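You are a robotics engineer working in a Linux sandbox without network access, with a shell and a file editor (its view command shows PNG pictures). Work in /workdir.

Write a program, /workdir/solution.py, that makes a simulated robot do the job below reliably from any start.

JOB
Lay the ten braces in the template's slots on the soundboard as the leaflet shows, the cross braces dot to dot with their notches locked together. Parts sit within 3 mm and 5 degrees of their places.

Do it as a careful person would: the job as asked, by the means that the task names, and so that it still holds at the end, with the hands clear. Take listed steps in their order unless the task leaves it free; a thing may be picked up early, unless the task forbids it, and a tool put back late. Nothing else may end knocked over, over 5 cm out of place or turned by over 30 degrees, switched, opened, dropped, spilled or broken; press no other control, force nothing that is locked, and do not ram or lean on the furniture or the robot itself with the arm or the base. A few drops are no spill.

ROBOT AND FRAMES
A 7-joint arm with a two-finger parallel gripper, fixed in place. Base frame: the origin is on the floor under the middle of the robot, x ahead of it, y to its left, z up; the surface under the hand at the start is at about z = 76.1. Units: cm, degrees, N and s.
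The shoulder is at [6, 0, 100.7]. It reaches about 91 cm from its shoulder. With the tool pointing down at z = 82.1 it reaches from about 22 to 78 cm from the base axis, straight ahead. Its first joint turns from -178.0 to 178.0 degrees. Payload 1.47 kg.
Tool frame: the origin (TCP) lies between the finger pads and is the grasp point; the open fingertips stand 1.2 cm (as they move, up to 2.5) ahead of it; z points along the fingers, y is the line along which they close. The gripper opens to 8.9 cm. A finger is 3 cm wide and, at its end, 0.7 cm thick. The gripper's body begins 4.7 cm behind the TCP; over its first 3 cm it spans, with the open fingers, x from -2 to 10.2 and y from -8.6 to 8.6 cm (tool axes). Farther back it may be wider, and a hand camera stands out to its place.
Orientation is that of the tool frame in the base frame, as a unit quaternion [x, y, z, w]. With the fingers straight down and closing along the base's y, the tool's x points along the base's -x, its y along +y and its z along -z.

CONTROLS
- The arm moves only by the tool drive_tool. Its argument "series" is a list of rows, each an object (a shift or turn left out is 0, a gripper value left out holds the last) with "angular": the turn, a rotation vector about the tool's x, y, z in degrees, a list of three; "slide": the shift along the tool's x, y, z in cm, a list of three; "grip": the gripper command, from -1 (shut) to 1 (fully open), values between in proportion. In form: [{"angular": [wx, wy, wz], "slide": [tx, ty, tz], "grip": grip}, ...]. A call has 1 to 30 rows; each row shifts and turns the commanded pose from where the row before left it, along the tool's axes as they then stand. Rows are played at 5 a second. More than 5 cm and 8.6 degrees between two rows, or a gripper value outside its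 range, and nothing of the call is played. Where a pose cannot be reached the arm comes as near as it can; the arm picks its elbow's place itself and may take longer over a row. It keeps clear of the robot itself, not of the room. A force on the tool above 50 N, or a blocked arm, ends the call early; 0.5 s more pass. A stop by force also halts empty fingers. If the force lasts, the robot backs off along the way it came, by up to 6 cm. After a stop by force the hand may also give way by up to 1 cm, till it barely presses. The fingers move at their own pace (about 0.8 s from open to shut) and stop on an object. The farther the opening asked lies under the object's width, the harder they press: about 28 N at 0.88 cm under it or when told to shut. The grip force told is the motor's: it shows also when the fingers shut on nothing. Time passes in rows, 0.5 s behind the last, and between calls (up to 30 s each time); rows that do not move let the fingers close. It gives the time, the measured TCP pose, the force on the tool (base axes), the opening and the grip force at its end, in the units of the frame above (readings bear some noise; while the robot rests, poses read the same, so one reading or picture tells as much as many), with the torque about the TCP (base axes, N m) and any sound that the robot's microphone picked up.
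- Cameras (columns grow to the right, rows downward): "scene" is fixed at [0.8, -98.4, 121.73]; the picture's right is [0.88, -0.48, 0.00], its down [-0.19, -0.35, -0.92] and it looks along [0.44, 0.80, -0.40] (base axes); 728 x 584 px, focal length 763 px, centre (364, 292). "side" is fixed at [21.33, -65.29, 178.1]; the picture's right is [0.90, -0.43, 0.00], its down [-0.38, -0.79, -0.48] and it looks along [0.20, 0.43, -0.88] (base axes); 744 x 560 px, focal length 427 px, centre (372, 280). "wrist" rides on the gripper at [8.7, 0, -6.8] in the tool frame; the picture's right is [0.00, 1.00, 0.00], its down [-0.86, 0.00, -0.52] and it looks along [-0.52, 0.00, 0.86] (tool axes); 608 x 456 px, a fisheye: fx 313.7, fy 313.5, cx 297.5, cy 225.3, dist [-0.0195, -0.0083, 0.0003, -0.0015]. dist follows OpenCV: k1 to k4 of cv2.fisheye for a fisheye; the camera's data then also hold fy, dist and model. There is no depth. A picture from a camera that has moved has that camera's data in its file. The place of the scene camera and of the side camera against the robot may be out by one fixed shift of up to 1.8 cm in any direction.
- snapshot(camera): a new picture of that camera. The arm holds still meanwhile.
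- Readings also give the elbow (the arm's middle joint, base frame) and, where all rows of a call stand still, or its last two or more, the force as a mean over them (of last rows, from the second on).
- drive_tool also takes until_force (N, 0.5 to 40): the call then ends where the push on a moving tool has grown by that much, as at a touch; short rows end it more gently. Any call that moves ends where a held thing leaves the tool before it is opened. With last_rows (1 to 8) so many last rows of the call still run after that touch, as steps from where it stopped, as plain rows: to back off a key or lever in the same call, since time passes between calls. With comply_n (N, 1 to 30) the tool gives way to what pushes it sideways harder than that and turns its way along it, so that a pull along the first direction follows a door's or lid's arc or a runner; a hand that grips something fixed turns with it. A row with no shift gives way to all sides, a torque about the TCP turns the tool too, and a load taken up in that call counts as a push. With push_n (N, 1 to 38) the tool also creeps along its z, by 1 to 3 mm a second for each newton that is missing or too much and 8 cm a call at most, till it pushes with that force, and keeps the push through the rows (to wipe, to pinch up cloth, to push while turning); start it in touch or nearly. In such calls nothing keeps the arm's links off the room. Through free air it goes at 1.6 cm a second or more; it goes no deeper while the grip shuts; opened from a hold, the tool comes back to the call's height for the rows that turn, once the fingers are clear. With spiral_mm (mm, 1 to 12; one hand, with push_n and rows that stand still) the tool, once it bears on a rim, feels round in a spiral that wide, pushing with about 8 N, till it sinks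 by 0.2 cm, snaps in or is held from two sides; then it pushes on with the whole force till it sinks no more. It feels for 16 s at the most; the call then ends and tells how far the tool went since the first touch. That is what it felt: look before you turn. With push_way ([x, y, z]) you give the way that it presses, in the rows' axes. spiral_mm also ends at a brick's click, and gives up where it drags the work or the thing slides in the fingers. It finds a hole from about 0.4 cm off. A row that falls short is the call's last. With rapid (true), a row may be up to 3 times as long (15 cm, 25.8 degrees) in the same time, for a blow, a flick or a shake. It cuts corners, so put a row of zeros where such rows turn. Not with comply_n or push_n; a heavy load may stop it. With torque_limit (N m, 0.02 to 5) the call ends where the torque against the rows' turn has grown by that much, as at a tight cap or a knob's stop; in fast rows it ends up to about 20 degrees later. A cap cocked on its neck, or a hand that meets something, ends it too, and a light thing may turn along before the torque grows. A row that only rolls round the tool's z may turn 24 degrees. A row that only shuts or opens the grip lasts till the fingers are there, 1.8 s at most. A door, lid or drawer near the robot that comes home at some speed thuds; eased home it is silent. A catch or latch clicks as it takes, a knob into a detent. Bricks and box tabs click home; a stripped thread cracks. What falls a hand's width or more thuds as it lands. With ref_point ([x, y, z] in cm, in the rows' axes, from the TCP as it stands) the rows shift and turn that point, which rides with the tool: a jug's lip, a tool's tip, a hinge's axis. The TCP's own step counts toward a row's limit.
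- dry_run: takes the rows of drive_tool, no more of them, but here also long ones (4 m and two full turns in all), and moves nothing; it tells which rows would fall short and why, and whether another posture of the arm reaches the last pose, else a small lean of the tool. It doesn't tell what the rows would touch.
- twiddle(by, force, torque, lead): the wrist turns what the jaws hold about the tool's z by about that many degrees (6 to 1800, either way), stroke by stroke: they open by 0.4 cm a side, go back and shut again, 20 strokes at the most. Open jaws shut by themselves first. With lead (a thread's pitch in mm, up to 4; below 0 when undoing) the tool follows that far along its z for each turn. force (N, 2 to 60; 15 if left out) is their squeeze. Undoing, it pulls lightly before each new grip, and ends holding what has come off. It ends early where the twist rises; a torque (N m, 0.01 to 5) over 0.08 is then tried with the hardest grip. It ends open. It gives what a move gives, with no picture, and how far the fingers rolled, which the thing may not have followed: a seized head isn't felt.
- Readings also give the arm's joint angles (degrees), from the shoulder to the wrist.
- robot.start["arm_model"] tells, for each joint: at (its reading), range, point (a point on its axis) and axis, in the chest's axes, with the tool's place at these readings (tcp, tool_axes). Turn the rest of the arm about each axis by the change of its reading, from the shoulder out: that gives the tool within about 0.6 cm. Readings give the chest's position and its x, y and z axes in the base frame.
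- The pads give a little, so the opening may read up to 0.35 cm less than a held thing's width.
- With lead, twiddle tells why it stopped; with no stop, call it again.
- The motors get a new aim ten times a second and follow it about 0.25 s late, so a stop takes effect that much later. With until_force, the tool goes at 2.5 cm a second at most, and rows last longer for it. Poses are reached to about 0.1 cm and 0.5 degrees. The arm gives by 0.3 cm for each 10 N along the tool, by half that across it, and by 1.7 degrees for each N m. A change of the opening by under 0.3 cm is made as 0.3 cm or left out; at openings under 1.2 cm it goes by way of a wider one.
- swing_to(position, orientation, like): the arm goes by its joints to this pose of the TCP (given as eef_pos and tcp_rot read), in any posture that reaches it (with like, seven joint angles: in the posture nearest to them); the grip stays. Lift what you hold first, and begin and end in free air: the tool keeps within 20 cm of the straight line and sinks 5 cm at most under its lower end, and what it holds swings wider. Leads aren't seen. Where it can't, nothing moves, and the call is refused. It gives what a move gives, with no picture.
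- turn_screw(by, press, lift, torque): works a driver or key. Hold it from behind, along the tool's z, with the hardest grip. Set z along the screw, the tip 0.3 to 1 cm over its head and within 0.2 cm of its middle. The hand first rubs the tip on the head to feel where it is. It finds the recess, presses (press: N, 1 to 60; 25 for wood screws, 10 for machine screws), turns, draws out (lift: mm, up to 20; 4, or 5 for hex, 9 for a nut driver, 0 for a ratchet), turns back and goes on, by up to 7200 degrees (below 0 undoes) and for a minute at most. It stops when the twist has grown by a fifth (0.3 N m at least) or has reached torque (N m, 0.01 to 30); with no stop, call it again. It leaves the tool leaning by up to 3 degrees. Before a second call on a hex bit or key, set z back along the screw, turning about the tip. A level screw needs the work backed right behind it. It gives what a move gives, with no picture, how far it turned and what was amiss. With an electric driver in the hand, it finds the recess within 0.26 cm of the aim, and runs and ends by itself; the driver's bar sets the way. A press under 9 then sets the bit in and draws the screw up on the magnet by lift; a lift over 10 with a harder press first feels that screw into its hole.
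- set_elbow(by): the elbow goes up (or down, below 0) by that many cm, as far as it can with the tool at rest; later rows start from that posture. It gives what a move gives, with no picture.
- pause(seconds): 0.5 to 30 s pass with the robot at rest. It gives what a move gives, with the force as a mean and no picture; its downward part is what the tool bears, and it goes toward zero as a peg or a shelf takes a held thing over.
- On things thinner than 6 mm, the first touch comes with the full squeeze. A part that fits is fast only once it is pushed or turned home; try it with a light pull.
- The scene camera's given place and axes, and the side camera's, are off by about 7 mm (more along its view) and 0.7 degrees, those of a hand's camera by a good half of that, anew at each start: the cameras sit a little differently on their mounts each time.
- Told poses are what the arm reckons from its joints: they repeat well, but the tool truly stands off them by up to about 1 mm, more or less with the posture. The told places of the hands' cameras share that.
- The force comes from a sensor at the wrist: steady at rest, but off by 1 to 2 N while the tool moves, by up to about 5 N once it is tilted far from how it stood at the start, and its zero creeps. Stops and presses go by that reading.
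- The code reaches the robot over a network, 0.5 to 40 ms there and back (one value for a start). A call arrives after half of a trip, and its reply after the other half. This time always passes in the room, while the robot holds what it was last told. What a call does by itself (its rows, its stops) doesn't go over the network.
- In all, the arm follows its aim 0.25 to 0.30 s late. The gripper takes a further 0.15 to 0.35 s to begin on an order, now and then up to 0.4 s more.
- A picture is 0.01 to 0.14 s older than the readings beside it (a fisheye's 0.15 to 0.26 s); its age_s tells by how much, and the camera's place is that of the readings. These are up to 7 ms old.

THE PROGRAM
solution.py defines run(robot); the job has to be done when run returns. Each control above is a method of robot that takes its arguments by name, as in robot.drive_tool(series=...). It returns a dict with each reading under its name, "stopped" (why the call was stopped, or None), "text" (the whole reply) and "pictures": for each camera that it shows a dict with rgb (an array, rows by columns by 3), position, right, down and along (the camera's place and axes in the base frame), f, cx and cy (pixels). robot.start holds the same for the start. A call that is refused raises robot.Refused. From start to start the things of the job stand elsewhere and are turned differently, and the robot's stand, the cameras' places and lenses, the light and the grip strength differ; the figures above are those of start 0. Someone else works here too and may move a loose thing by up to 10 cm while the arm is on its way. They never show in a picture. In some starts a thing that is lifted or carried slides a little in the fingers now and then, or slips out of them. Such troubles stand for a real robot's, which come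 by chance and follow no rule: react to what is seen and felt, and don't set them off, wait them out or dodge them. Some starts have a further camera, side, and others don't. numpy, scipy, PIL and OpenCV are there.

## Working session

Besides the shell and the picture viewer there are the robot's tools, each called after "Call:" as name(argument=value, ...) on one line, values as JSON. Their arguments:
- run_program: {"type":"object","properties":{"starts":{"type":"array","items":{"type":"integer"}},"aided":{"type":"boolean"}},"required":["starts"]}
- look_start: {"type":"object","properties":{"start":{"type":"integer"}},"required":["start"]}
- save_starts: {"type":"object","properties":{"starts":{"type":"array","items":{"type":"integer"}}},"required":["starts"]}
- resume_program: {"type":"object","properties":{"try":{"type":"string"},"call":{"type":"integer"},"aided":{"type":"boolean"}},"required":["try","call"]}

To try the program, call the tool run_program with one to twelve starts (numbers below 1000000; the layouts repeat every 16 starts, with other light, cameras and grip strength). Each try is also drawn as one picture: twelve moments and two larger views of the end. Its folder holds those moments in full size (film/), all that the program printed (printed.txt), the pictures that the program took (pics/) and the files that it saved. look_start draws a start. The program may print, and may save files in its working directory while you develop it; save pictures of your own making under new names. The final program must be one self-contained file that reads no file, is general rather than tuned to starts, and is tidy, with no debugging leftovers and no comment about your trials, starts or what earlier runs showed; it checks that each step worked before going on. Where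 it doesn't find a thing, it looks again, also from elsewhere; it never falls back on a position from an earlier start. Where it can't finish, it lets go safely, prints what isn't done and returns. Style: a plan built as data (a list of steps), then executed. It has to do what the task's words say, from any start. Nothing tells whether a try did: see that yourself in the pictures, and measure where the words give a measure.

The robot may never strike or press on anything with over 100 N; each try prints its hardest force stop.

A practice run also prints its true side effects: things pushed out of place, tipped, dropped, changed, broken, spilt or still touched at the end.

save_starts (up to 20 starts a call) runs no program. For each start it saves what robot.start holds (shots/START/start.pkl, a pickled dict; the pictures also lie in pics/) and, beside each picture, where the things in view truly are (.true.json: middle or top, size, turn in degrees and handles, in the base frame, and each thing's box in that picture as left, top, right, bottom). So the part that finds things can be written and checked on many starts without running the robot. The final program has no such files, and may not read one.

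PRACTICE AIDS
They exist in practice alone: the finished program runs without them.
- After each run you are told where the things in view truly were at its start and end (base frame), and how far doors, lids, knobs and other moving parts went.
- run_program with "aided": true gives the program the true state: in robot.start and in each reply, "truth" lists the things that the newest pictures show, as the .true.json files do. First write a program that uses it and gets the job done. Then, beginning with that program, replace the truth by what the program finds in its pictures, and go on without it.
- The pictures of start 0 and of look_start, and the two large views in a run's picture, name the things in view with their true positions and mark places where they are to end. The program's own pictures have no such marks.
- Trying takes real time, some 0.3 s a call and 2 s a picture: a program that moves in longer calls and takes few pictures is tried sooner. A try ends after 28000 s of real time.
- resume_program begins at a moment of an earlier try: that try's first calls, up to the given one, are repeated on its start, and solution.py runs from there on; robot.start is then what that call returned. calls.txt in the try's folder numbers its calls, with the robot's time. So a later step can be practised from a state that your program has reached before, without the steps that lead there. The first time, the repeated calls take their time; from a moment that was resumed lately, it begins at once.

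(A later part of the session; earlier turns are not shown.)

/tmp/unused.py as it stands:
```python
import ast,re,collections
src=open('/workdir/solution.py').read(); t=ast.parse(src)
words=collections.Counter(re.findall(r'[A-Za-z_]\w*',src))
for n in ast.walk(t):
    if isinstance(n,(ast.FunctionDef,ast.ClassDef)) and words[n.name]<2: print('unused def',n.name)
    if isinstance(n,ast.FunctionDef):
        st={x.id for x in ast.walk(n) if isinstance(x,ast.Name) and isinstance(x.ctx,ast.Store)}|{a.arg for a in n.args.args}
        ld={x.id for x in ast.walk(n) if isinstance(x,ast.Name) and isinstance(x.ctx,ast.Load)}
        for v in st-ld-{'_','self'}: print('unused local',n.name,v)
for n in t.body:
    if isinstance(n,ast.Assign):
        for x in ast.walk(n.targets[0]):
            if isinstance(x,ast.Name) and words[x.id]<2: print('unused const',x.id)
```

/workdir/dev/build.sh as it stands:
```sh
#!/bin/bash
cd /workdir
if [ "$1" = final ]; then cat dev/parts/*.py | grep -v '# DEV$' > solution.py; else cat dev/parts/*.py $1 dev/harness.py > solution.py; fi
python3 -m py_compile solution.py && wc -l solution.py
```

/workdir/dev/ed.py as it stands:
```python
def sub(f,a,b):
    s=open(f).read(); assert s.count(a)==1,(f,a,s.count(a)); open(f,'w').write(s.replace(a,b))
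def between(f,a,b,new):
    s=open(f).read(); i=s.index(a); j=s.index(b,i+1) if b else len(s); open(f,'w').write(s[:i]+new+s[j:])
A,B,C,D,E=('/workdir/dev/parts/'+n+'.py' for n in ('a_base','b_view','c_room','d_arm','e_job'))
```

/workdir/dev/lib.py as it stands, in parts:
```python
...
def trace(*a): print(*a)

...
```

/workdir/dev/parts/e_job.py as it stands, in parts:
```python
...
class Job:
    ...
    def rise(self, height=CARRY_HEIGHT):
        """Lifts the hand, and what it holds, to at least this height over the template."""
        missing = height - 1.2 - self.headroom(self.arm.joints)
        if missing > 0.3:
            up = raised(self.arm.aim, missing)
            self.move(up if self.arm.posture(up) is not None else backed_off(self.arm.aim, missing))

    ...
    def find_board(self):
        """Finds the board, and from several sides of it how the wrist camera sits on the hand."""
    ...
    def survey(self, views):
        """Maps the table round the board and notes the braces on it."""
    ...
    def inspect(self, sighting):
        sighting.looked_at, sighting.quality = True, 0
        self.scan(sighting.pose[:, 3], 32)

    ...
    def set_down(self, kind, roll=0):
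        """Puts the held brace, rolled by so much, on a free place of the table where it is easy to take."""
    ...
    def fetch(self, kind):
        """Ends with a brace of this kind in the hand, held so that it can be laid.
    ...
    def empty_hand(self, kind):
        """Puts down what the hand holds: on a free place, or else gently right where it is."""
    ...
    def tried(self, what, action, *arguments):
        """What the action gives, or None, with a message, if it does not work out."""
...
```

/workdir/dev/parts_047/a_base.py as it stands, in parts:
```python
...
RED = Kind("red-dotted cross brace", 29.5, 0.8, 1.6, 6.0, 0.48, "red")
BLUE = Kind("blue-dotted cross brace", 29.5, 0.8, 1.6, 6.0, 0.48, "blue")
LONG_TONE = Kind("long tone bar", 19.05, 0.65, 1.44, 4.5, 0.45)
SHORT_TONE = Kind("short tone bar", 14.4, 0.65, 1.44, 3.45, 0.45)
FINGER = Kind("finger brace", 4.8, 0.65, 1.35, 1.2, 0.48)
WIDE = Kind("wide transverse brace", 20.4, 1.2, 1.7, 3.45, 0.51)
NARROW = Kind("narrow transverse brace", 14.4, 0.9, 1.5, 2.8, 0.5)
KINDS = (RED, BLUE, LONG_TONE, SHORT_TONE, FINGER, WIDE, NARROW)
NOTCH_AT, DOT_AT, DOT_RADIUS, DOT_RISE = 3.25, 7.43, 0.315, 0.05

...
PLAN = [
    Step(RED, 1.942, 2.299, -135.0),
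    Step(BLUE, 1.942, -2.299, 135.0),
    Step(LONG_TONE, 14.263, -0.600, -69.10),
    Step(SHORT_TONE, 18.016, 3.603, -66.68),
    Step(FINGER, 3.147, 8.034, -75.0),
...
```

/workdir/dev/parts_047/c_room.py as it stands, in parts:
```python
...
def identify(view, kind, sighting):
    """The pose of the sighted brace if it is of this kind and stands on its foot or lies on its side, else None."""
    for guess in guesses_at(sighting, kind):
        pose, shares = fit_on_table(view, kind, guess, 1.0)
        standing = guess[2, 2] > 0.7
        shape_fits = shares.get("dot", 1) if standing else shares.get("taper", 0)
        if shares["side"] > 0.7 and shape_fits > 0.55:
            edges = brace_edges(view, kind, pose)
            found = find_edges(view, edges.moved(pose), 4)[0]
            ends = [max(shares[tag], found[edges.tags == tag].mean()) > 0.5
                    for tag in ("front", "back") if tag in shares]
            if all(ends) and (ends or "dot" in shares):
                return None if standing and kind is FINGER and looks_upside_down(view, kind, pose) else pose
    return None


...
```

```bash
cd /workdir; cat > /tmp/e1.py <<'EOF'
exec(open('/workdir/dev/ed.py').read())
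sub(A, "KINDS = (RED, BLUE, LONG_TONE, SHORT_TONE, FINGER, WIDE, NARROW)\n", "")
EOF
python3 /tmp/e1.py; cat dev/parts/b_view.py; grep -n "KINDS" -r dev/*.py dev/parts | head
```

```text
# ---------------------------------------------------------------- pictures

CAMERA_IN_TOOL = np.array([[0, -0.8557, -0.5175, 8.66], [1, 0, 0, 0], [0, -0.5175, 0.8557, -6.75], [0, 0, 0, 1]])
CAMERA_IN_TOOL[:3, :3] = Rotation.from_matrix(CAMERA_IN_TOOL[:3, :3]).as_matrix()
FINGER_TIP, FINGER_HALF_WIDTH, FULL_GAP = 2.47, 1.5, 8.88
BODY_EDGE = (2.7, -4.55)
CHANNELS = {"top": (-0.3, 0, 1), "wood": (0.7, 0.3, -0.2), "red": (1, -1, 0), "blue": (-1, 0, 1)}


class View:
    """A picture with its camera. For the wrist camera, gap is the fingers' opening."""

    def __init__(self, picture, gap=None, mount_error=np.zeros(6)):
        self.rgb = np.asarray(picture["rgb"], np.float32)
        self.told = np.eye(4)
        axes = np.array([picture["right"], picture["down"], picture["along"]]).T
        self.told[:3, :3] = Rotation.from_matrix(axes).as_matrix()
        self.told[:3, 3] = picture["position"]
        self.pose = nudged(self.told, mount_error)
        self.tool = self.told @ inverse(CAMERA_IN_TOOL)
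        self.gap = gap
        self.focal = np.array([picture["f"], picture.get("fy", picture["f"])])
        self.centre = np.array([picture["cx"], picture["cy"]])
        self.dist = picture["dist"] if picture.get("model") == "fisheye" else None

    def stretch(self, angle):
        return np.polyval([*self.dist[::-1], 1], angle * angle)

    def pixels(self, points, pose=None):
        local = apply(inverse(self.pose if pose is None else pose), points)
        if self.dist is None:
            return local[..., :2] / np.maximum(local[..., 2:], 1e-3) * self.focal + self.centre
        radius = np.linalg.norm(local[..., :2], axis=-1, keepdims=True) + 1e-9
        angle = np.minimum(np.arctan2(radius, local[..., 2:]), 1.5)
        return local[..., :2] / radius * angle * self.stretch(angle) * self.focal + self.centre

    def sees(self, points):
        """Which points lie in the picture and are not behind the hand."""
        u, v = np.moveaxis(self.pixels(points), -1, 0)
        rows, columns = self.rgb.shape[:2]
        inside = (u > 5) & (u < columns - 6) & (v > 5) & (v < rows - 6)
        if self.gap is None:
            return inside
        inside &= np.hypot(u - columns / 2, v - rows / 2) < 0.505 * columns
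        eye = apply(inverse(self.tool), self.pose[:3, 3])
        ray = apply(inverse(self.tool), points) - eye
        tip = np.interp(self.gap, [2.6, 4.4, FULL_GAP], [FINGER_TIP, 2.32, 1.17])
        for x in np.linspace(-FINGER_HALF_WIDTH, FINGER_HALF_WIDTH, 4):
            share = (x - eye[0]) / np.minimum(ray[..., 0], -1e-6)
            across = np.abs(eye[1] + share * ray[..., 1]) - self.gap / 2
            back = tip - eye[2] - share * ray[..., 2]
            outer = np.interp(back, [0, 2, 4.5, 5], [1.1, 1.8, 2.6, 9])
            inner = np.interp(back, [4, 6], [-0.02, -0.02 - 0.25 * self.gap]) - 0.03 * self.gap
            inside &= ~((share < 1) & (back > -0.25) & (across > inner) & (across < outer))
        body_x, body_z = BODY_EDGE
        return inside & (ray[..., 2] * (eye[0] - body_x) > ray[..., 0] * (eye[2] - body_z))

    def sample(self, image, points):
        """The image's values at a grid of points."""
        uv = self.pixels(points).astype(np.float32)
        return cv2.remap(image, uv[..., 0], uv[..., 1], cv2.INTER_LINEAR)

    def channel(self, name):
        return self.rgb @ np.array(CHANNELS[name], np.float32)

    def greenness(self):
        red, green, blue = np.moveaxis(cv2.GaussianBlur(self.rgb, (0, 0), 1.0), -1, 0)
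        return (green - np.maximum(red, blue)) / (green + 15)


# ---------------------------------------------------------------- fitting shapes to a picture's edges


@dataclass
class Edges:
    """Points on a thing's edges. The named channel falls in the direction of the normal."""
    points: np.ndarray
    tangents: np.ndarray
    normals: np.ndarray
    channels: np.ndarray
    tags: np.ndarray

    @staticmethod
    def of(points, tangents, normals, channel, tag=""):
        points = np.atleast_2d(points)
        return Edges(points, np.broadcast_to(tangents, points.shape), np.broadcast_to(normals, points.shape),
                     np.full(len(points), channel), np.full(len(points), tag))

    @staticmethod
    def flat(points, z, normals, channel, tag=""):
        normals = np.broadcast_to(normals, points.shape)
        normals = np.c_[normals, np.zeros(len(points))]
        return Edges.of(np.c_[points, np.full(len(points), z)], np.cross(normals, (0, 0, 1)), normals, channel, tag)

    @staticmethod
    def circle(x, y, z, radius, count, sign, channel, tag=""):
        radial = direction(np.arange(count) * 360 / count).T
        return Edges.flat((x, y) + radius * radial, z, sign * radial, channel, tag)

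    @staticmethod
    def join(parts):
        return Edges(*(np.concatenate(column) for column in zip(*(vars(part).values() for part in parts))))

    def moved(self, pose):
        turn = pose[:3, :3].T
        return Edges(apply(pose, self.points), self.tangents @ turn, self.normals @ turn, self.channels, self.tags)

    def only(self, keep):
        return Edges(*(column[keep] for column in vars(self).values()))


def edge_slopes(view, edges, reach):
    """How steeply the picture falls across each edge, up to reach pixels to either side."""
    at = view.pixels(edges.points)
    along = unit(view.pixels(edges.points + 0.02 * edges.tangents) - at)
    across = along[:, ::-1] * [-1, 1]
    outward = view.pixels(edges.points + 0.02 * edges.normals) - at
    across *= np.where(np.sum(across * outward, 1) < 0, -1, 1)[:, None]
    shifts = np.arange(-reach - 3, reach + 3.01, 0.25)
    grid = at[:, None, None] + shifts[:, None, None] * across[:, None, None]
    grid = (grid + np.array([-1.5, 0, 1.5])[:, None] * along[:, None, None]).astype(np.float32)
    profiles = np.zeros((len(at), len(shifts)))
    for name in set(edges.channels):
        mine = edges.channels == name
        uv = grid[mine].reshape(mine.sum(), -1, 2)
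        values = cv2.remap(view.channel(name), uv[..., 0], uv[..., 1], cv2.INTER_LINEAR,
                           borderMode=cv2.BORDER_REPLICATE)
        profiles[mine] = values.reshape(mine.sum(), -1, 3).mean(2)
    slopes = -4 * gaussian_filter1d(profiles, 3.2, axis=1, order=1)
    return at, across, shifts[11:-11], slopes[:, 11:-11]


def find_edges(view, edges, reach):
    """For each edge point: whether an edge was found near it, where, and its normal in the picture."""
    at, across, shifts, slopes = edge_slopes(view, edges, reach)
    best = 1 + np.argmax(slopes[:, 1:-1], 1)
    before, peak, after = (slopes[np.arange(len(at)), best + k] for k in (-1, 0, 1))
    found = (peak > 3) & (peak >= before) & (peak >= after)
    shift = shifts[best] + 0.125 * (before - after) / np.minimum(before - 2 * peak + after, -1e-6)
    return found, at + shift[:, None] * across, across


FIXED = 0.002


def fit_edges(tracks, spread, reaches):
    """Finds the parameters that lay edges onto pictures.

    A track is (view, edges, place), where place(parameters) is the pose of the edges' frame.
    spread tells how far each parameter may be from zero. Also gives each point's miss in pixels.
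    """
    spread = np.array(spread, float)
    values = np.zeros(len(spread))
    for reach in reaches:
        matches = [find_edges(view, edges.moved(place(values)), reach) for view, edges, place in tracks]
        found = np.concatenate([match[0] for match in matches])

        def misses(trial):
            return np.concatenate([np.sum((view.pixels(apply(place(trial), edges.points)) - at) * across, 1)
                                   for (view, edges, place), (_, at, across) in zip(tracks, matches)])

        miss = misses(values)
        slope = np.array([misses(values + 1e-4 * row) - miss for row in np.eye(len(values))]).T[found] / 1e-4
        change = np.zeros(len(values))
        for scale in np.geomspace(max(0.4, reach / 2), max(0.4, reach / 6), 4):
            weight = 1 / (scale ** 2 + (miss[found] + slope @ change) ** 2)
            change = -np.linalg.solve(slope.T @ (slope * weight[:, None]) + np.diag(spread ** -2),
                                      slope.T @ (weight * miss[found]) + values / spread ** 2)
        values += change
    return values, np.where(found, np.abs(misses(values)), np.inf)


def hidden_by(view, points, kind, pose, margin=0.15):
    """Which points lie behind a brace."""
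    eye = apply(inverse(pose), view.pose[:3, 3])
    ray = apply(inverse(pose), points) - eye
    high = np.array([kind.length / 2, kind.width / 2, kind.height]) + margin
    low = np.array([-high[0], -high[1], -margin])
    ray = np.where(np.abs(ray) < 1e-9, 1e-9, ray)
    first, second = (low - eye) / ray, (high - eye) / ray
    enters, leaves = np.minimum(first, second).max(-1), np.maximum(first, second).min(-1)
    return (enters < leaves) & (enters < 1)


def template_edges():
    parts = []
    for step in PLAN:
        length, width = step.kind.length + SLOT_PLAY_ALONG, step.kind.width + SLOT_PLAY_ACROSS
        along = np.linspace(0.4 - length / 2, length / 2 - 0.4, int(length / 0.35))
        if step.kind.dot:
            along = along[np.abs(along - NOTCH_AT) > 0.9]
        across = np.linspace(-0.2, 0.2, 5)
        pose = level(step.x, step.y, 0, step.turn)
        for side in (1, -1):
            wall = Edges.flat(np.c_[along, np.full(len(along), side * width / 2)], 0, (0, -side), "top")
            end = Edges.flat(np.c_[np.full(5, side * length / 2), across], 0, (-side, 0), "top")
            parts += [wall.moved(pose), end.moved(pose)]
    parts.append(Edges.circle(*HOLE[:2], 0, HOLE[2], 70, -1, "top", "rim"))
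    parts += [Edges.circle(x, y, DOT_RISE, radius, 14, 1, colour) for colour, (x, y, radius) in BOARD_DOTS.items()]
    for start, end in zip(BRIDGE_PLATE, np.roll(BRIDGE_PLATE, -1, 0)):
        share = np.linspace(0.12, 0.88, int(2 * np.linalg.norm(end - start)))[:, None]
        parts.append(Edges.flat(start + share * (end - start), -0.12, unit(end - start)[::-1] * [-1, 1], "wood"))
    points, normals = outline(count=200)
    return Edges.join(parts + [Edges.flat(points, 0, normals, "top", "rim")])


TEMPLATE_EDGES = template_edges()


def visible_template(view, board, braces=()):
    """The template's edges that the view shows well; braces are the (kind, pose) in the way."""
    edges = TEMPLATE_EDGES.moved(board)
    to_eye = unit(view.pose[:3, 3] - edges.points)
    wall_shows = (edges.tags == "rim") & (np.sum(to_eye * edges.normals, 1) > 0.05)
    keep = view.sees(edges.points) & (to_eye[:, 2] > 0.5) & ~wall_shows
    for kind, pose in braces:
        keep &= ~hidden_by(view, edges.points, kind, pose, 0.25)
    return TEMPLATE_EDGES.only(keep)


def lying_edges(kind, eye):
    """The outline of a brace that lies on its side as seen from the eye, less the edges whose wall shows plainly."""
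    x, z = kind.profile()
    corners = np.c_[np.r_[x[0], x, x[-1]], np.zeros(8), np.r_[0, z, 0]]
    parts = []
    for index, (start, end) in enumerate(zip(corners, np.roll(corners, -1, 0))):
        share = np.linspace(0.15, 0.85, 4 + int(2 * np.linalg.norm(end - start)))[:, None]
        tag = {0: "back", 6: "front", 3: "side", 7: "side"}.get(index, "taper")
        along = unit(end - start)
        outward = np.cross(along, (0, 1, 0))
        wall = kind.width * (outward @ (eye - start)) / np.sum((eye - start) ** 2)
        face = (0, np.sign(eye[1]) * kind.width / 2 * (wall < 0), 0)
        if wall < 0.008:
            parts.append(Edges.of(start + share * (end - start) + face, along, outward, "wood", tag))
    return parts


def standing_edges(kind, eye):
    """The outline of a standing brace's top as seen from the eye, less a side whose wall shows."""
    corner_x, corner_z = kind.profile()
    x = np.linspace(0.12 - kind.length / 2, kind.length / 2 - 0.12, 26 + int(2.5 * kind.length))
    if kind is RED:
        x = x[np.abs(x - NOTCH_AT) > 0.9]
    z = np.interp(x, corner_x, corner_z)
    rise = (np.interp(x + 0.01, corner_x, corner_z) - z) / 0.01
    facing = ((eye[2] - z) - rise * (eye[0] - x)) / np.hypot(eye[2] - z, eye[0] - x) > 0.12
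    x, z, tangents = x[facing], z[facing], unit(np.c_[np.ones_like(rise), 0 * rise, rise])[facing]
    parts = [Edges.of(np.c_[x, np.full(len(x), side * kind.width / 2), z], tangents, (0, side, 0), "wood", "side")
             for side in (1, -1) if (side * eye[1] - kind.width / 2) / eye[2] < 0.03]
    across = np.linspace(-0.28, 0.28, 5) * kind.width

    def crosswise(at, height, side, tag):
        outward = np.array([eye[2] - height, 0, at - eye[0]]) * side
        return Edges.of(np.c_[np.full(5, at), across, np.full(5, height)], (0, 1, 0), unit(outward), "wood", tag)

    for side, tag in ((1, "front"), (-1, "back")):
        corner = np.argmax(side * (corner_x - eye[0]) / (eye[2] - corner_z))
        parts.append(crosswise(corner_x[corner] + 0.02 * side, corner_z[corner], side, tag))
        if side * eye[0] - kind.length / 2 > 0.3 * eye[2]:
            parts.append(crosswise(side * kind.length / 2, 0, side, "foot"))
    if kind.dot:
        parts.append(Edges.circle(DOT_AT, 0, kind.height + DOT_RISE, DOT_RADIUS, 16, 1, kind.dot, "dot"))
    return parts


def brace_edges(view, kind, pose):
    """The brace's edges that the view shows, in the brace's frame."""
    eye = apply(inverse(pose), view.pose[:3, 3])
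    edges = Edges.join((lying_edges if abs(pose[2, 1]) > 0.7 else standing_edges)(kind, eye))
    return edges.only(view.sees(apply(pose, edges.points)))
```

```bash
cd /workdir; cat > /tmp/e2.py <<'EOF'
exec(open('/workdir/dev/ed.py').read())
sub(C, """            ends = [max(shares[tag], found[edges.tags == tag].mean()) > 0.5
                    for tag in ("front", "back") if tag in shares]
""", """            ends = [shares[tag] > 0.5 or np.sum(found[edges.tags == tag]) > np.sum(edges.tags == tag) / 2
                    for tag in ("front", "back") if tag in shares]
""")
EOF
python3 /tmp/e2.py
cat > dev/x_roll3.py <<'EOF'

_look = Job.look
def x_look(self):
    if self.arm.reading["time_s"] > 700: raise SystemExit
    return _look(self)
Job.look = x_look
def run(robot):
    job = Job(robot)
    job.survey(job.find_board())
    try:
        for k in range(3):
            try:
                job.fetch(WIDE)
                trace("FETCHED", job.arm.reading["time_s"])
                job.set_down(WIDE, (44, -44)[k % 2]); job.rise(6)
                job.inspect(job.sightings[-1])
                trace("TOPPLED", [(t["tilt"]) for t in job.arm.reading.get("truth", []) if "tilt" in t and abs(max(t["size"]) - 20.4) < 0.3])
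            except Trouble as t:
                trace("TROUBLE", t); job.empty_hand(WIDE)
        for k in range(3):
            ok = job.tried("wide", job.carry_out, PLAN[8]); job.empty_hand(WIDE)
            if PLAN[8] in job.seated: break
        trace("LAID", ok)
        job.rise(10)
    except SystemExit: pass
EOF
dev/build.sh dev/x_roll3.py
```

```text
1932 solution.py
```

Call:
run_program(starts=[6,11,32,35,41,46], aided=true)

```text
start 6: the program ran to its end; ended at 303 s after 169 calls; force stops 0; side effects: none; picture: runs/054_start6/film.png
truly, at the start (base frame, cm): red-dotted cross brace middle [21.6, 62.7, 74.8], turned 40.0 degrees; blue-dotted cross brace middle [16.6, 67.0, 74.8], turned -133.0 degrees; long tone bar middle [4.9, 73.1, 74.7], turned -72.0 degrees; short tone bar middle [76.1, -2.0, 74.7], turned -159.0 degrees; wide transverse brace middle [78.0, 32.3, 74.8], turned -128.0 degrees; narrow transverse brace middle [69.9, 14.5, 74.7], turned 41.0 degrees; finger brace middle [31.0, 24.3, 74.7], turned -72.0 degrees; finger brace middle [56.5, 16.4, 74.7], turned -153.0 degrees; finger brace middle [53.3, 2.8, 74.7], turned -59.0 degrees; finger brace middle [67.0, 29.5, 74.7], turned -123.0 degrees
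truly, at the end (base frame, cm): red-dotted cross brace middle [21.6, 62.7, 74.8], turned 40.0 degrees; blue-dotted cross brace middle [16.6, 67.0, 74.8], turned -133.0 degrees; long tone bar middle [4.9, 73.1, 74.7], turned -72.0 degrees; short tone bar middle [76.1, -2.0, 74.7], turned -159.0 degrees; wide transverse brace middle [50.6, 29.2, 76.9], turned -135.0 degrees; narrow transverse brace middle [69.9, 14.5, 74.7], turned 41.0 degrees; finger brace middle [31.0, 24.3, 74.7], turned -72.0 degrees; finger brace middle [56.5, 16.4, 74.7], turned -153.0 degrees; finger brace middle [53.3, 2.8, 74.7], turned -59.0 degrees; finger brace middle [67.0, 29.5, 74.7], turned -123.0 degrees; leaflet middle [68.5, 62.6, 87.3], turned -41.0 degrees

start 11: the program ran to its end; ended at 294 s after 169 calls; force stops 0; side effects: none; picture: runs/054_start11/film.png
truly, at the start (base frame, cm): red-dotted cross brace middle [10.0, 64.5, 74.8], turned 63.0 degrees; blue-dotted cross brace middle [-0.5, 72.2, 74.8], turned 23.0 degrees; long tone bar middle [18.1, 59.9, 74.7], turned 46.0 degrees; short tone bar middle [55.8, 40.5, 74.7], turned 151.0 degrees; wide transverse brace middle [73.7, 30.7, 74.8], turned -116.0 degrees; narrow transverse brace middle [79.4, 5.5, 74.7], turned 38.0 degrees; finger brace middle [54.8, -4.2, 74.7], turned -95.0 degrees; finger brace middle [58.6, 18.1, 74.7], turned 77.0 degrees; finger brace middle [64.9, -3.7, 74.7], turned 118.0 degrees; finger brace middle [52.5, 11.4, 74.7], turned -9.0 degrees
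truly, at the end (base frame, cm): red-dotted cross brace middle [10.0, 64.5, 74.8], turned 63.0 degrees; blue-dotted cross brace middle [-0.5, 72.2, 74.8], turned 23.0 degrees; long tone bar middle [18.1, 59.9, 74.7], turned 46.0 degrees; short tone bar middle [55.8, 40.5, 74.7], turned 151.0 degrees; wide transverse brace middle [47.2, 25.6, 76.9], turned -135.0 degrees; narrow transverse brace middle [79.4, 5.5, 74.7], turned 38.0 degrees; finger brace middle [54.8, -4.2, 74.7], turned -95.0 degrees; finger brace middle [58.6, 18.1, 74.7], turned 77.0 degrees; finger brace middle [64.9, -3.7, 74.7], turned 118.0 degrees; finger brace middle [52.5, 11.4, 74.7], turned -9.0 degrees; leaflet middle [59.9, 62.7, 87.3], turned -58.0 degrees

start 32: the program ran to its end; ended at 267 s after 168 calls; force stops 0; side effects: none; picture: runs/054_start32/film.png
truly, at the start (base frame, cm): red-dotted cross brace middle [46.1, 29.1, 74.8], turned -7.0 degrees; blue-dotted cross brace middle [37.8, 22.1, 74.8], turned 10.0 degrees; long tone bar middle [45.5, 45.5, 74.7], turned 54.0 degrees; short tone bar middle [57.5, -46.6, 74.7], turned -170.0 degrees; wide transverse brace middle [35.1, -35.6, 74.8], turned -7.0 degrees; narrow transverse brace middle [70.9, -33.5, 74.7], turned 26.0 degrees; finger brace middle [40.3, -56.9, 74.7], turned 50.0 degrees; finger brace middle [25.9, -41.3, 74.7], turned 145.0 degrees; finger brace middle [39.9, -50.9, 74.7], turned 95.0 degrees; finger brace middle [30.3, -30.3, 74.7], turned -36.0 degrees; leaflet middle [75.8, 1.8, 87.3], turned -77.0 degrees
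truly, at the end (base frame, cm): red-dotted cross brace middle [46.1, 29.1, 74.8], turned -7.0 degrees; blue-dotted cross brace middle [37.8, 22.1, 74.8], turned 10.0 degrees; long tone bar middle [45.5, 45.5, 74.7], turned 54.0 degrees; short tone bar middle [57.5, -46.6, 74.7], turned -170.0 degrees; wide transverse brace middle [41.5, -20.3, 76.9], turned 0.0 degrees; narrow transverse brace middle [70.9, -33.5, 74.7], turned 26.0 degrees; finger brace middle [40.3, -56.9, 74.7], turned 50.0 degrees; finger brace middle [25.9, -41.3, 74.7], turned 145.0 degrees; finger brace middle [39.9, -50.9, 74.7], turned 95.0 degrees; finger brace middle [30.3, -30.3, 74.7], turned -36.0 degrees; leaflet middle [75.8, 1.8, 87.3], turned -77.0 degrees

start 35: the program ran to its end; ended at 279 s after 170 calls; force stops 0; side effects: none; picture: runs/054_start35/film.png
truly, at the start (base frame, cm): red-dotted cross brace middle [49.1, 32.2, 74.8], turned -1.0 degrees; blue-dotted cross brace middle [53.4, 39.3, 74.8], turned 6.0 degrees; long tone bar middle [64.5, 52.6, 74.7], turned 96.0 degrees; short tone bar middle [44.4, -29.8, 74.7], turned -164.0 degrees; wide transverse brace middle [66.7, -29.5, 74.8], turned -147.0 degrees; narrow transverse brace middle [48.6, -39.9, 74.7], turned -7.0 degrees; finger brace middle [29.8, -3.0, 74.7], turned -31.0 degrees; finger brace middle [32.4, -21.3, 74.7], turned 107.0 degrees; finger brace middle [68.3, -42.4, 74.7], turned 124.0 degrees; finger brace middle [30.3, -43.4, 74.7], turned 87.0 degrees
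truly, at the end (base frame, cm): red-dotted cross brace middle [49.1, 32.2, 74.8], turned -1.0 degrees; blue-dotted cross brace middle [53.4, 39.3, 74.8], turned 6.0 degrees; long tone bar middle [64.5, 52.6, 74.7], turned 96.0 degrees; short tone bar middle [44.4, -29.8, 74.7], turned -164.0 degrees; wide transverse brace middle [46.4, -10.2, 76.9], turned 180.0 degrees; narrow transverse brace middle [48.6, -39.9, 74.7], turned -7.0 degrees; finger brace middle [29.8, -3.0, 74.7], turned -31.0 degrees; finger brace middle [32.4, -21.3, 74.7], turned 107.0 degrees; finger brace middle [68.3, -42.4, 74.7], turned 124.0 degrees; finger brace middle [30.3, -43.4, 74.7], turned 87.0 degrees; leaflet middle [80.3, 1.4, 87.3], turned -79.0 degrees

start 41: the program ran to its end; ended at 282 s after 169 calls; force stops 0; side effects: none; picture: runs/054_start41/film.png
truly, at the start (base frame, cm): red-dotted cross brace middle [14.8, 59.3, 74.8], turned -134.0 degrees; blue-dotted cross brace middle [15.8, 68.1, 74.8], turned 40.0 degrees; long tone bar middle [4.6, 71.4, 74.7], turned -127.0 degrees; short tone bar middle [62.7, 2.1, 74.7], turned 41.0 degrees; wide transverse brace middle [62.0, 8.2, 74.8], turned 46.0 degrees; narrow transverse brace middle [71.1, 38.2, 74.7], turned 53.0 degrees; finger brace middle [61.3, 18.3, 74.7], turned -23.0 degrees; finger brace middle [32.9, 15.2, 74.7], turned 139.0 degrees; finger brace middle [53.7, 13.5, 74.7], turned 41.0 degrees; finger brace middle [72.8, 3.9, 74.7], turned 35.0 degrees
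truly, at the end (base frame, cm): red-dotted cross brace middle [14.8, 59.3, 74.8], turned -134.0 degrees; blue-dotted cross brace middle [15.8, 68.1, 74.8], turned 40.0 degrees; long tone bar middle [4.6, 71.4, 74.7], turned -127.0 degrees; short tone bar middle [62.7, 2.1, 74.7], turned 41.0 degrees; wide transverse brace middle [47.2, 25.7, 76.9], turned 45.0 degrees; narrow transverse brace middle [71.1, 38.2, 74.7], turned 53.0 degrees; finger brace middle [61.3, 18.3, 74.7], turned -23.0 degrees; finger brace middle [32.9, 15.2, 74.7], turned 139.0 degrees; finger brace middle [53.7, 13.5, 74.7], turned 41.0 degrees; finger brace middle [72.8, 3.9, 74.7], turned 35.0 degrees; leaflet middle [56.1, 65.6, 87.3], turned -37.0 degrees

start 46: the program ran to its end; ended at 299 s after 180 calls; force stops 0; side effects: none; picture: runs/054_start46/film.png
truly, at the start (base frame, cm): red-dotted cross brace middle [42.9, 36.8, 74.8], turned 1.0 degrees; blue-dotted cross brace middle [44.7, 55.9, 74.8], turned 26.0 degrees; long tone bar middle [42.0, 43.7, 74.7], turned -21.0 degrees; short tone bar middle [55.2, -33.1, 74.7], turned -33.0 degrees; wide transverse brace middle [66.7, -16.8, 74.8], turned -86.0 degrees; narrow transverse brace middle [41.3, -39.7, 74.7], turned -70.0 degrees; finger brace middle [31.4, -18.4, 74.7], turned 135.0 degrees; finger brace middle [38.6, -25.5, 74.7], turned 91.0 degrees; finger brace middle [29.4, -4.7, 74.7], turned -44.0 degrees; finger brace middle [34.4, -34.0, 74.7], turned 116.0 degrees; leaflet middle [77.1, 16.6, 87.3], turned -87.0 degrees
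truly, at the end (base frame, cm): red-dotted cross brace middle [42.9, 36.8, 74.8], turned 1.0 degrees; blue-dotted cross brace middle [44.7, 55.9, 74.8], turned 26.0 degrees; long tone bar middle [42.0, 43.7, 74.7], turned -21.0 degrees; short tone bar middle [55.2, -33.1, 74.7], turned -33.0 degrees; wide transverse brace middle [46.5, -10.2, 76.9], turned 0.0 degrees; narrow transverse brace middle [41.3, -39.7, 74.7], turned -70.0 degrees; finger brace middle [31.4, -18.4, 74.7], turned 135.0 degrees; finger brace middle [38.6, -25.5, 74.7], turned 91.0 degrees; finger brace middle [29.4, -4.7, 74.7], turned -44.0 degrees; finger brace middle [34.4, -34.0, 74.7], turned 116.0 degrees; leaflet middle [77.1, 16.6, 87.3], turned -87.0 degrees
```

```bash
cd /workdir; for d in runs/054_start*; do echo "--- $d"; grep -E "FETCHED|TOPPLED|LAID|TROUBLE|rolled|END|thud" $d/trace.txt | cut -c1-140; done
```

```text
--- runs/054_start11
[33|10] FETCHED 57.4
[46|11] TOPPLED [90]
[58|13] rolled [ 0.012  1.936 -0.68  -0.1   -0.056  0.154]
[75|17] FETCHED 140.0
[87|18] TOPPLED [90]
[99|20] rolled [ 0.024  1.902 -0.68  -0.1   -0.056 -0.092]
[116|24] FETCHED 207.6
[128|25] TOPPLED [90]
[140|27] rolled [-0.012 -1.826 -0.68   0.115 -0.    -0.014]
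[168|34] LAID True
[169|34] END real 327 cpu 23
--- runs/054_start32
[33|10] FETCHED 54.1
[45|11] TOPPLED [90]
[57|13] rolled [ 0.049 -1.87  -0.618 -0.109  0.036 -0.049]
[74|17] FETCHED 119.8
[86|18] TOPPLED [90]
[98|20] rolled [ 0.008  1.857 -0.678  0.109 -0.036 -0.132]
[115|24] FETCHED 184.6
[127|25] TOPPLED [90]
[139|27] rolled [ 0.009 -1.912 -0.628  0.036  0.109  0.072]
[167|34] LAID True
[168|34] END real 294 cpu 22
--- runs/054_start35
[33|10] FETCHED 56.1
[45|11] TOPPLED [90]
[57|13] rolled [-0.051 -1.844 -0.67  -0.139 -0.084 -0.232]
[74|17] FETCHED 124.6
[87|18] TOPPLED [90]
[99|20] rolled [ 0.033  1.912 -0.7    0.138  0.085 -0.102]
[116|24] FETCHED 192.9
[128|25] TOPPLED [90]
[140|27] rolled [-0.022 -1.9   -0.67   0.     0.    -0.122]
[169|34] LAID True
[170|34] END real 294 cpu 22
--- runs/054_start41
[33|10] FETCHED 55.5
[45|11] TOPPLED [90]
[57|13] rolled [ 0.004 -1.854 -0.632  0.     0.    -0.209]
[74|17] FETCHED 127.3
[86|18] TOPPLED [90]
[98|20] rolled [ 0.002  1.943 -0.653 -0.     0.    -0.07 ]
[115|24] FETCHED 195.7
[126|25] TOPPLED [90]
[138|27] rolled [ 0.024 -1.885 -0.582  0.227 -0.029 -0.009]
[168|35] LAID True
[169|35] END real 301 cpu 22
--- runs/054_start46
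[45|13] FETCHED 73.8
[57|14] TOPPLED [90]
[69|16] rolled [ 0.068 -1.921 -0.609  0.     0.    -0.005]
[86|20] FETCHED 143.3
[98|21] TOPPLED [90]
[110|23] rolled [ 0.042  1.889 -0.619 -0.026 -0.111  0.054]
[127|27] FETCHED 212.1
[139|28] TOPPLED [90]
[151|30] rolled [-0.003 -1.859 -0.579 -0.196  0.165 -0.243]
[179|37] LAID True
[180|37] END real 327 cpu 23
--- runs/054_start6
[33|10] FETCHED 61.2
[46|11] TOPPLED [90]
[58|13] rolled [-0.048  1.926 -0.594  0.105  0.046 -0.216]
[75|17] FETCHED 145.9
[87|18] TOPPLED [90]
[99|20] rolled [-0.009  1.92  -0.584  0.017 -0.113 -0.055]
[116|24] FETCHED 217.3
[127|25] TOPPLED [90]
[139|27] rolled [-0.008 -1.901 -0.644 -0.101  0.127 -0.231]
[168|34] LAID True
[169|34] END real 333 cpu 25
```

```bash
cd /workdir; cp -r dev/parts dev/parts_054; dev/build.sh final; awk 'length > 120 {print FILENAME": "FNR": "length}' solution.py; grep -n "trace\|DEV\|_tb\|open(" solution.py; python3 /tmp/unused.py; python3 -m pyflakes solution.py 2>&1 | head; grep -n "#" solution.py
```

```text
1843 solution.py
811:def traced_edges(view, edges, pose):
1428:        self.marks = traced_edges(view, edges, view.tool @ self.in_hand)
python3.13: No module named pyflakes
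17:# ---------------------------------------------------------------- the parts
95:# ---------------------------------------------------------------- poses
179:# ---------------------------------------------------------------- pictures
249:# ---------------------------------------------------------------- fitting shapes to a picture's edges
451:# ---------------------------------------------------------------- finding things
819:# ---------------------------------------------------------------- the arm
979:# ---------------------------------------------------------------- the job
1059:    # ------------------------------------------------------------ moving
1165:    # ------------------------------------------------------------ looking
1297:    # ------------------------------------------------------------ taking a brace
1655:    # ------------------------------------------------------------ laying a brace
1789:    # ------------------------------------------------------------ the whole
```

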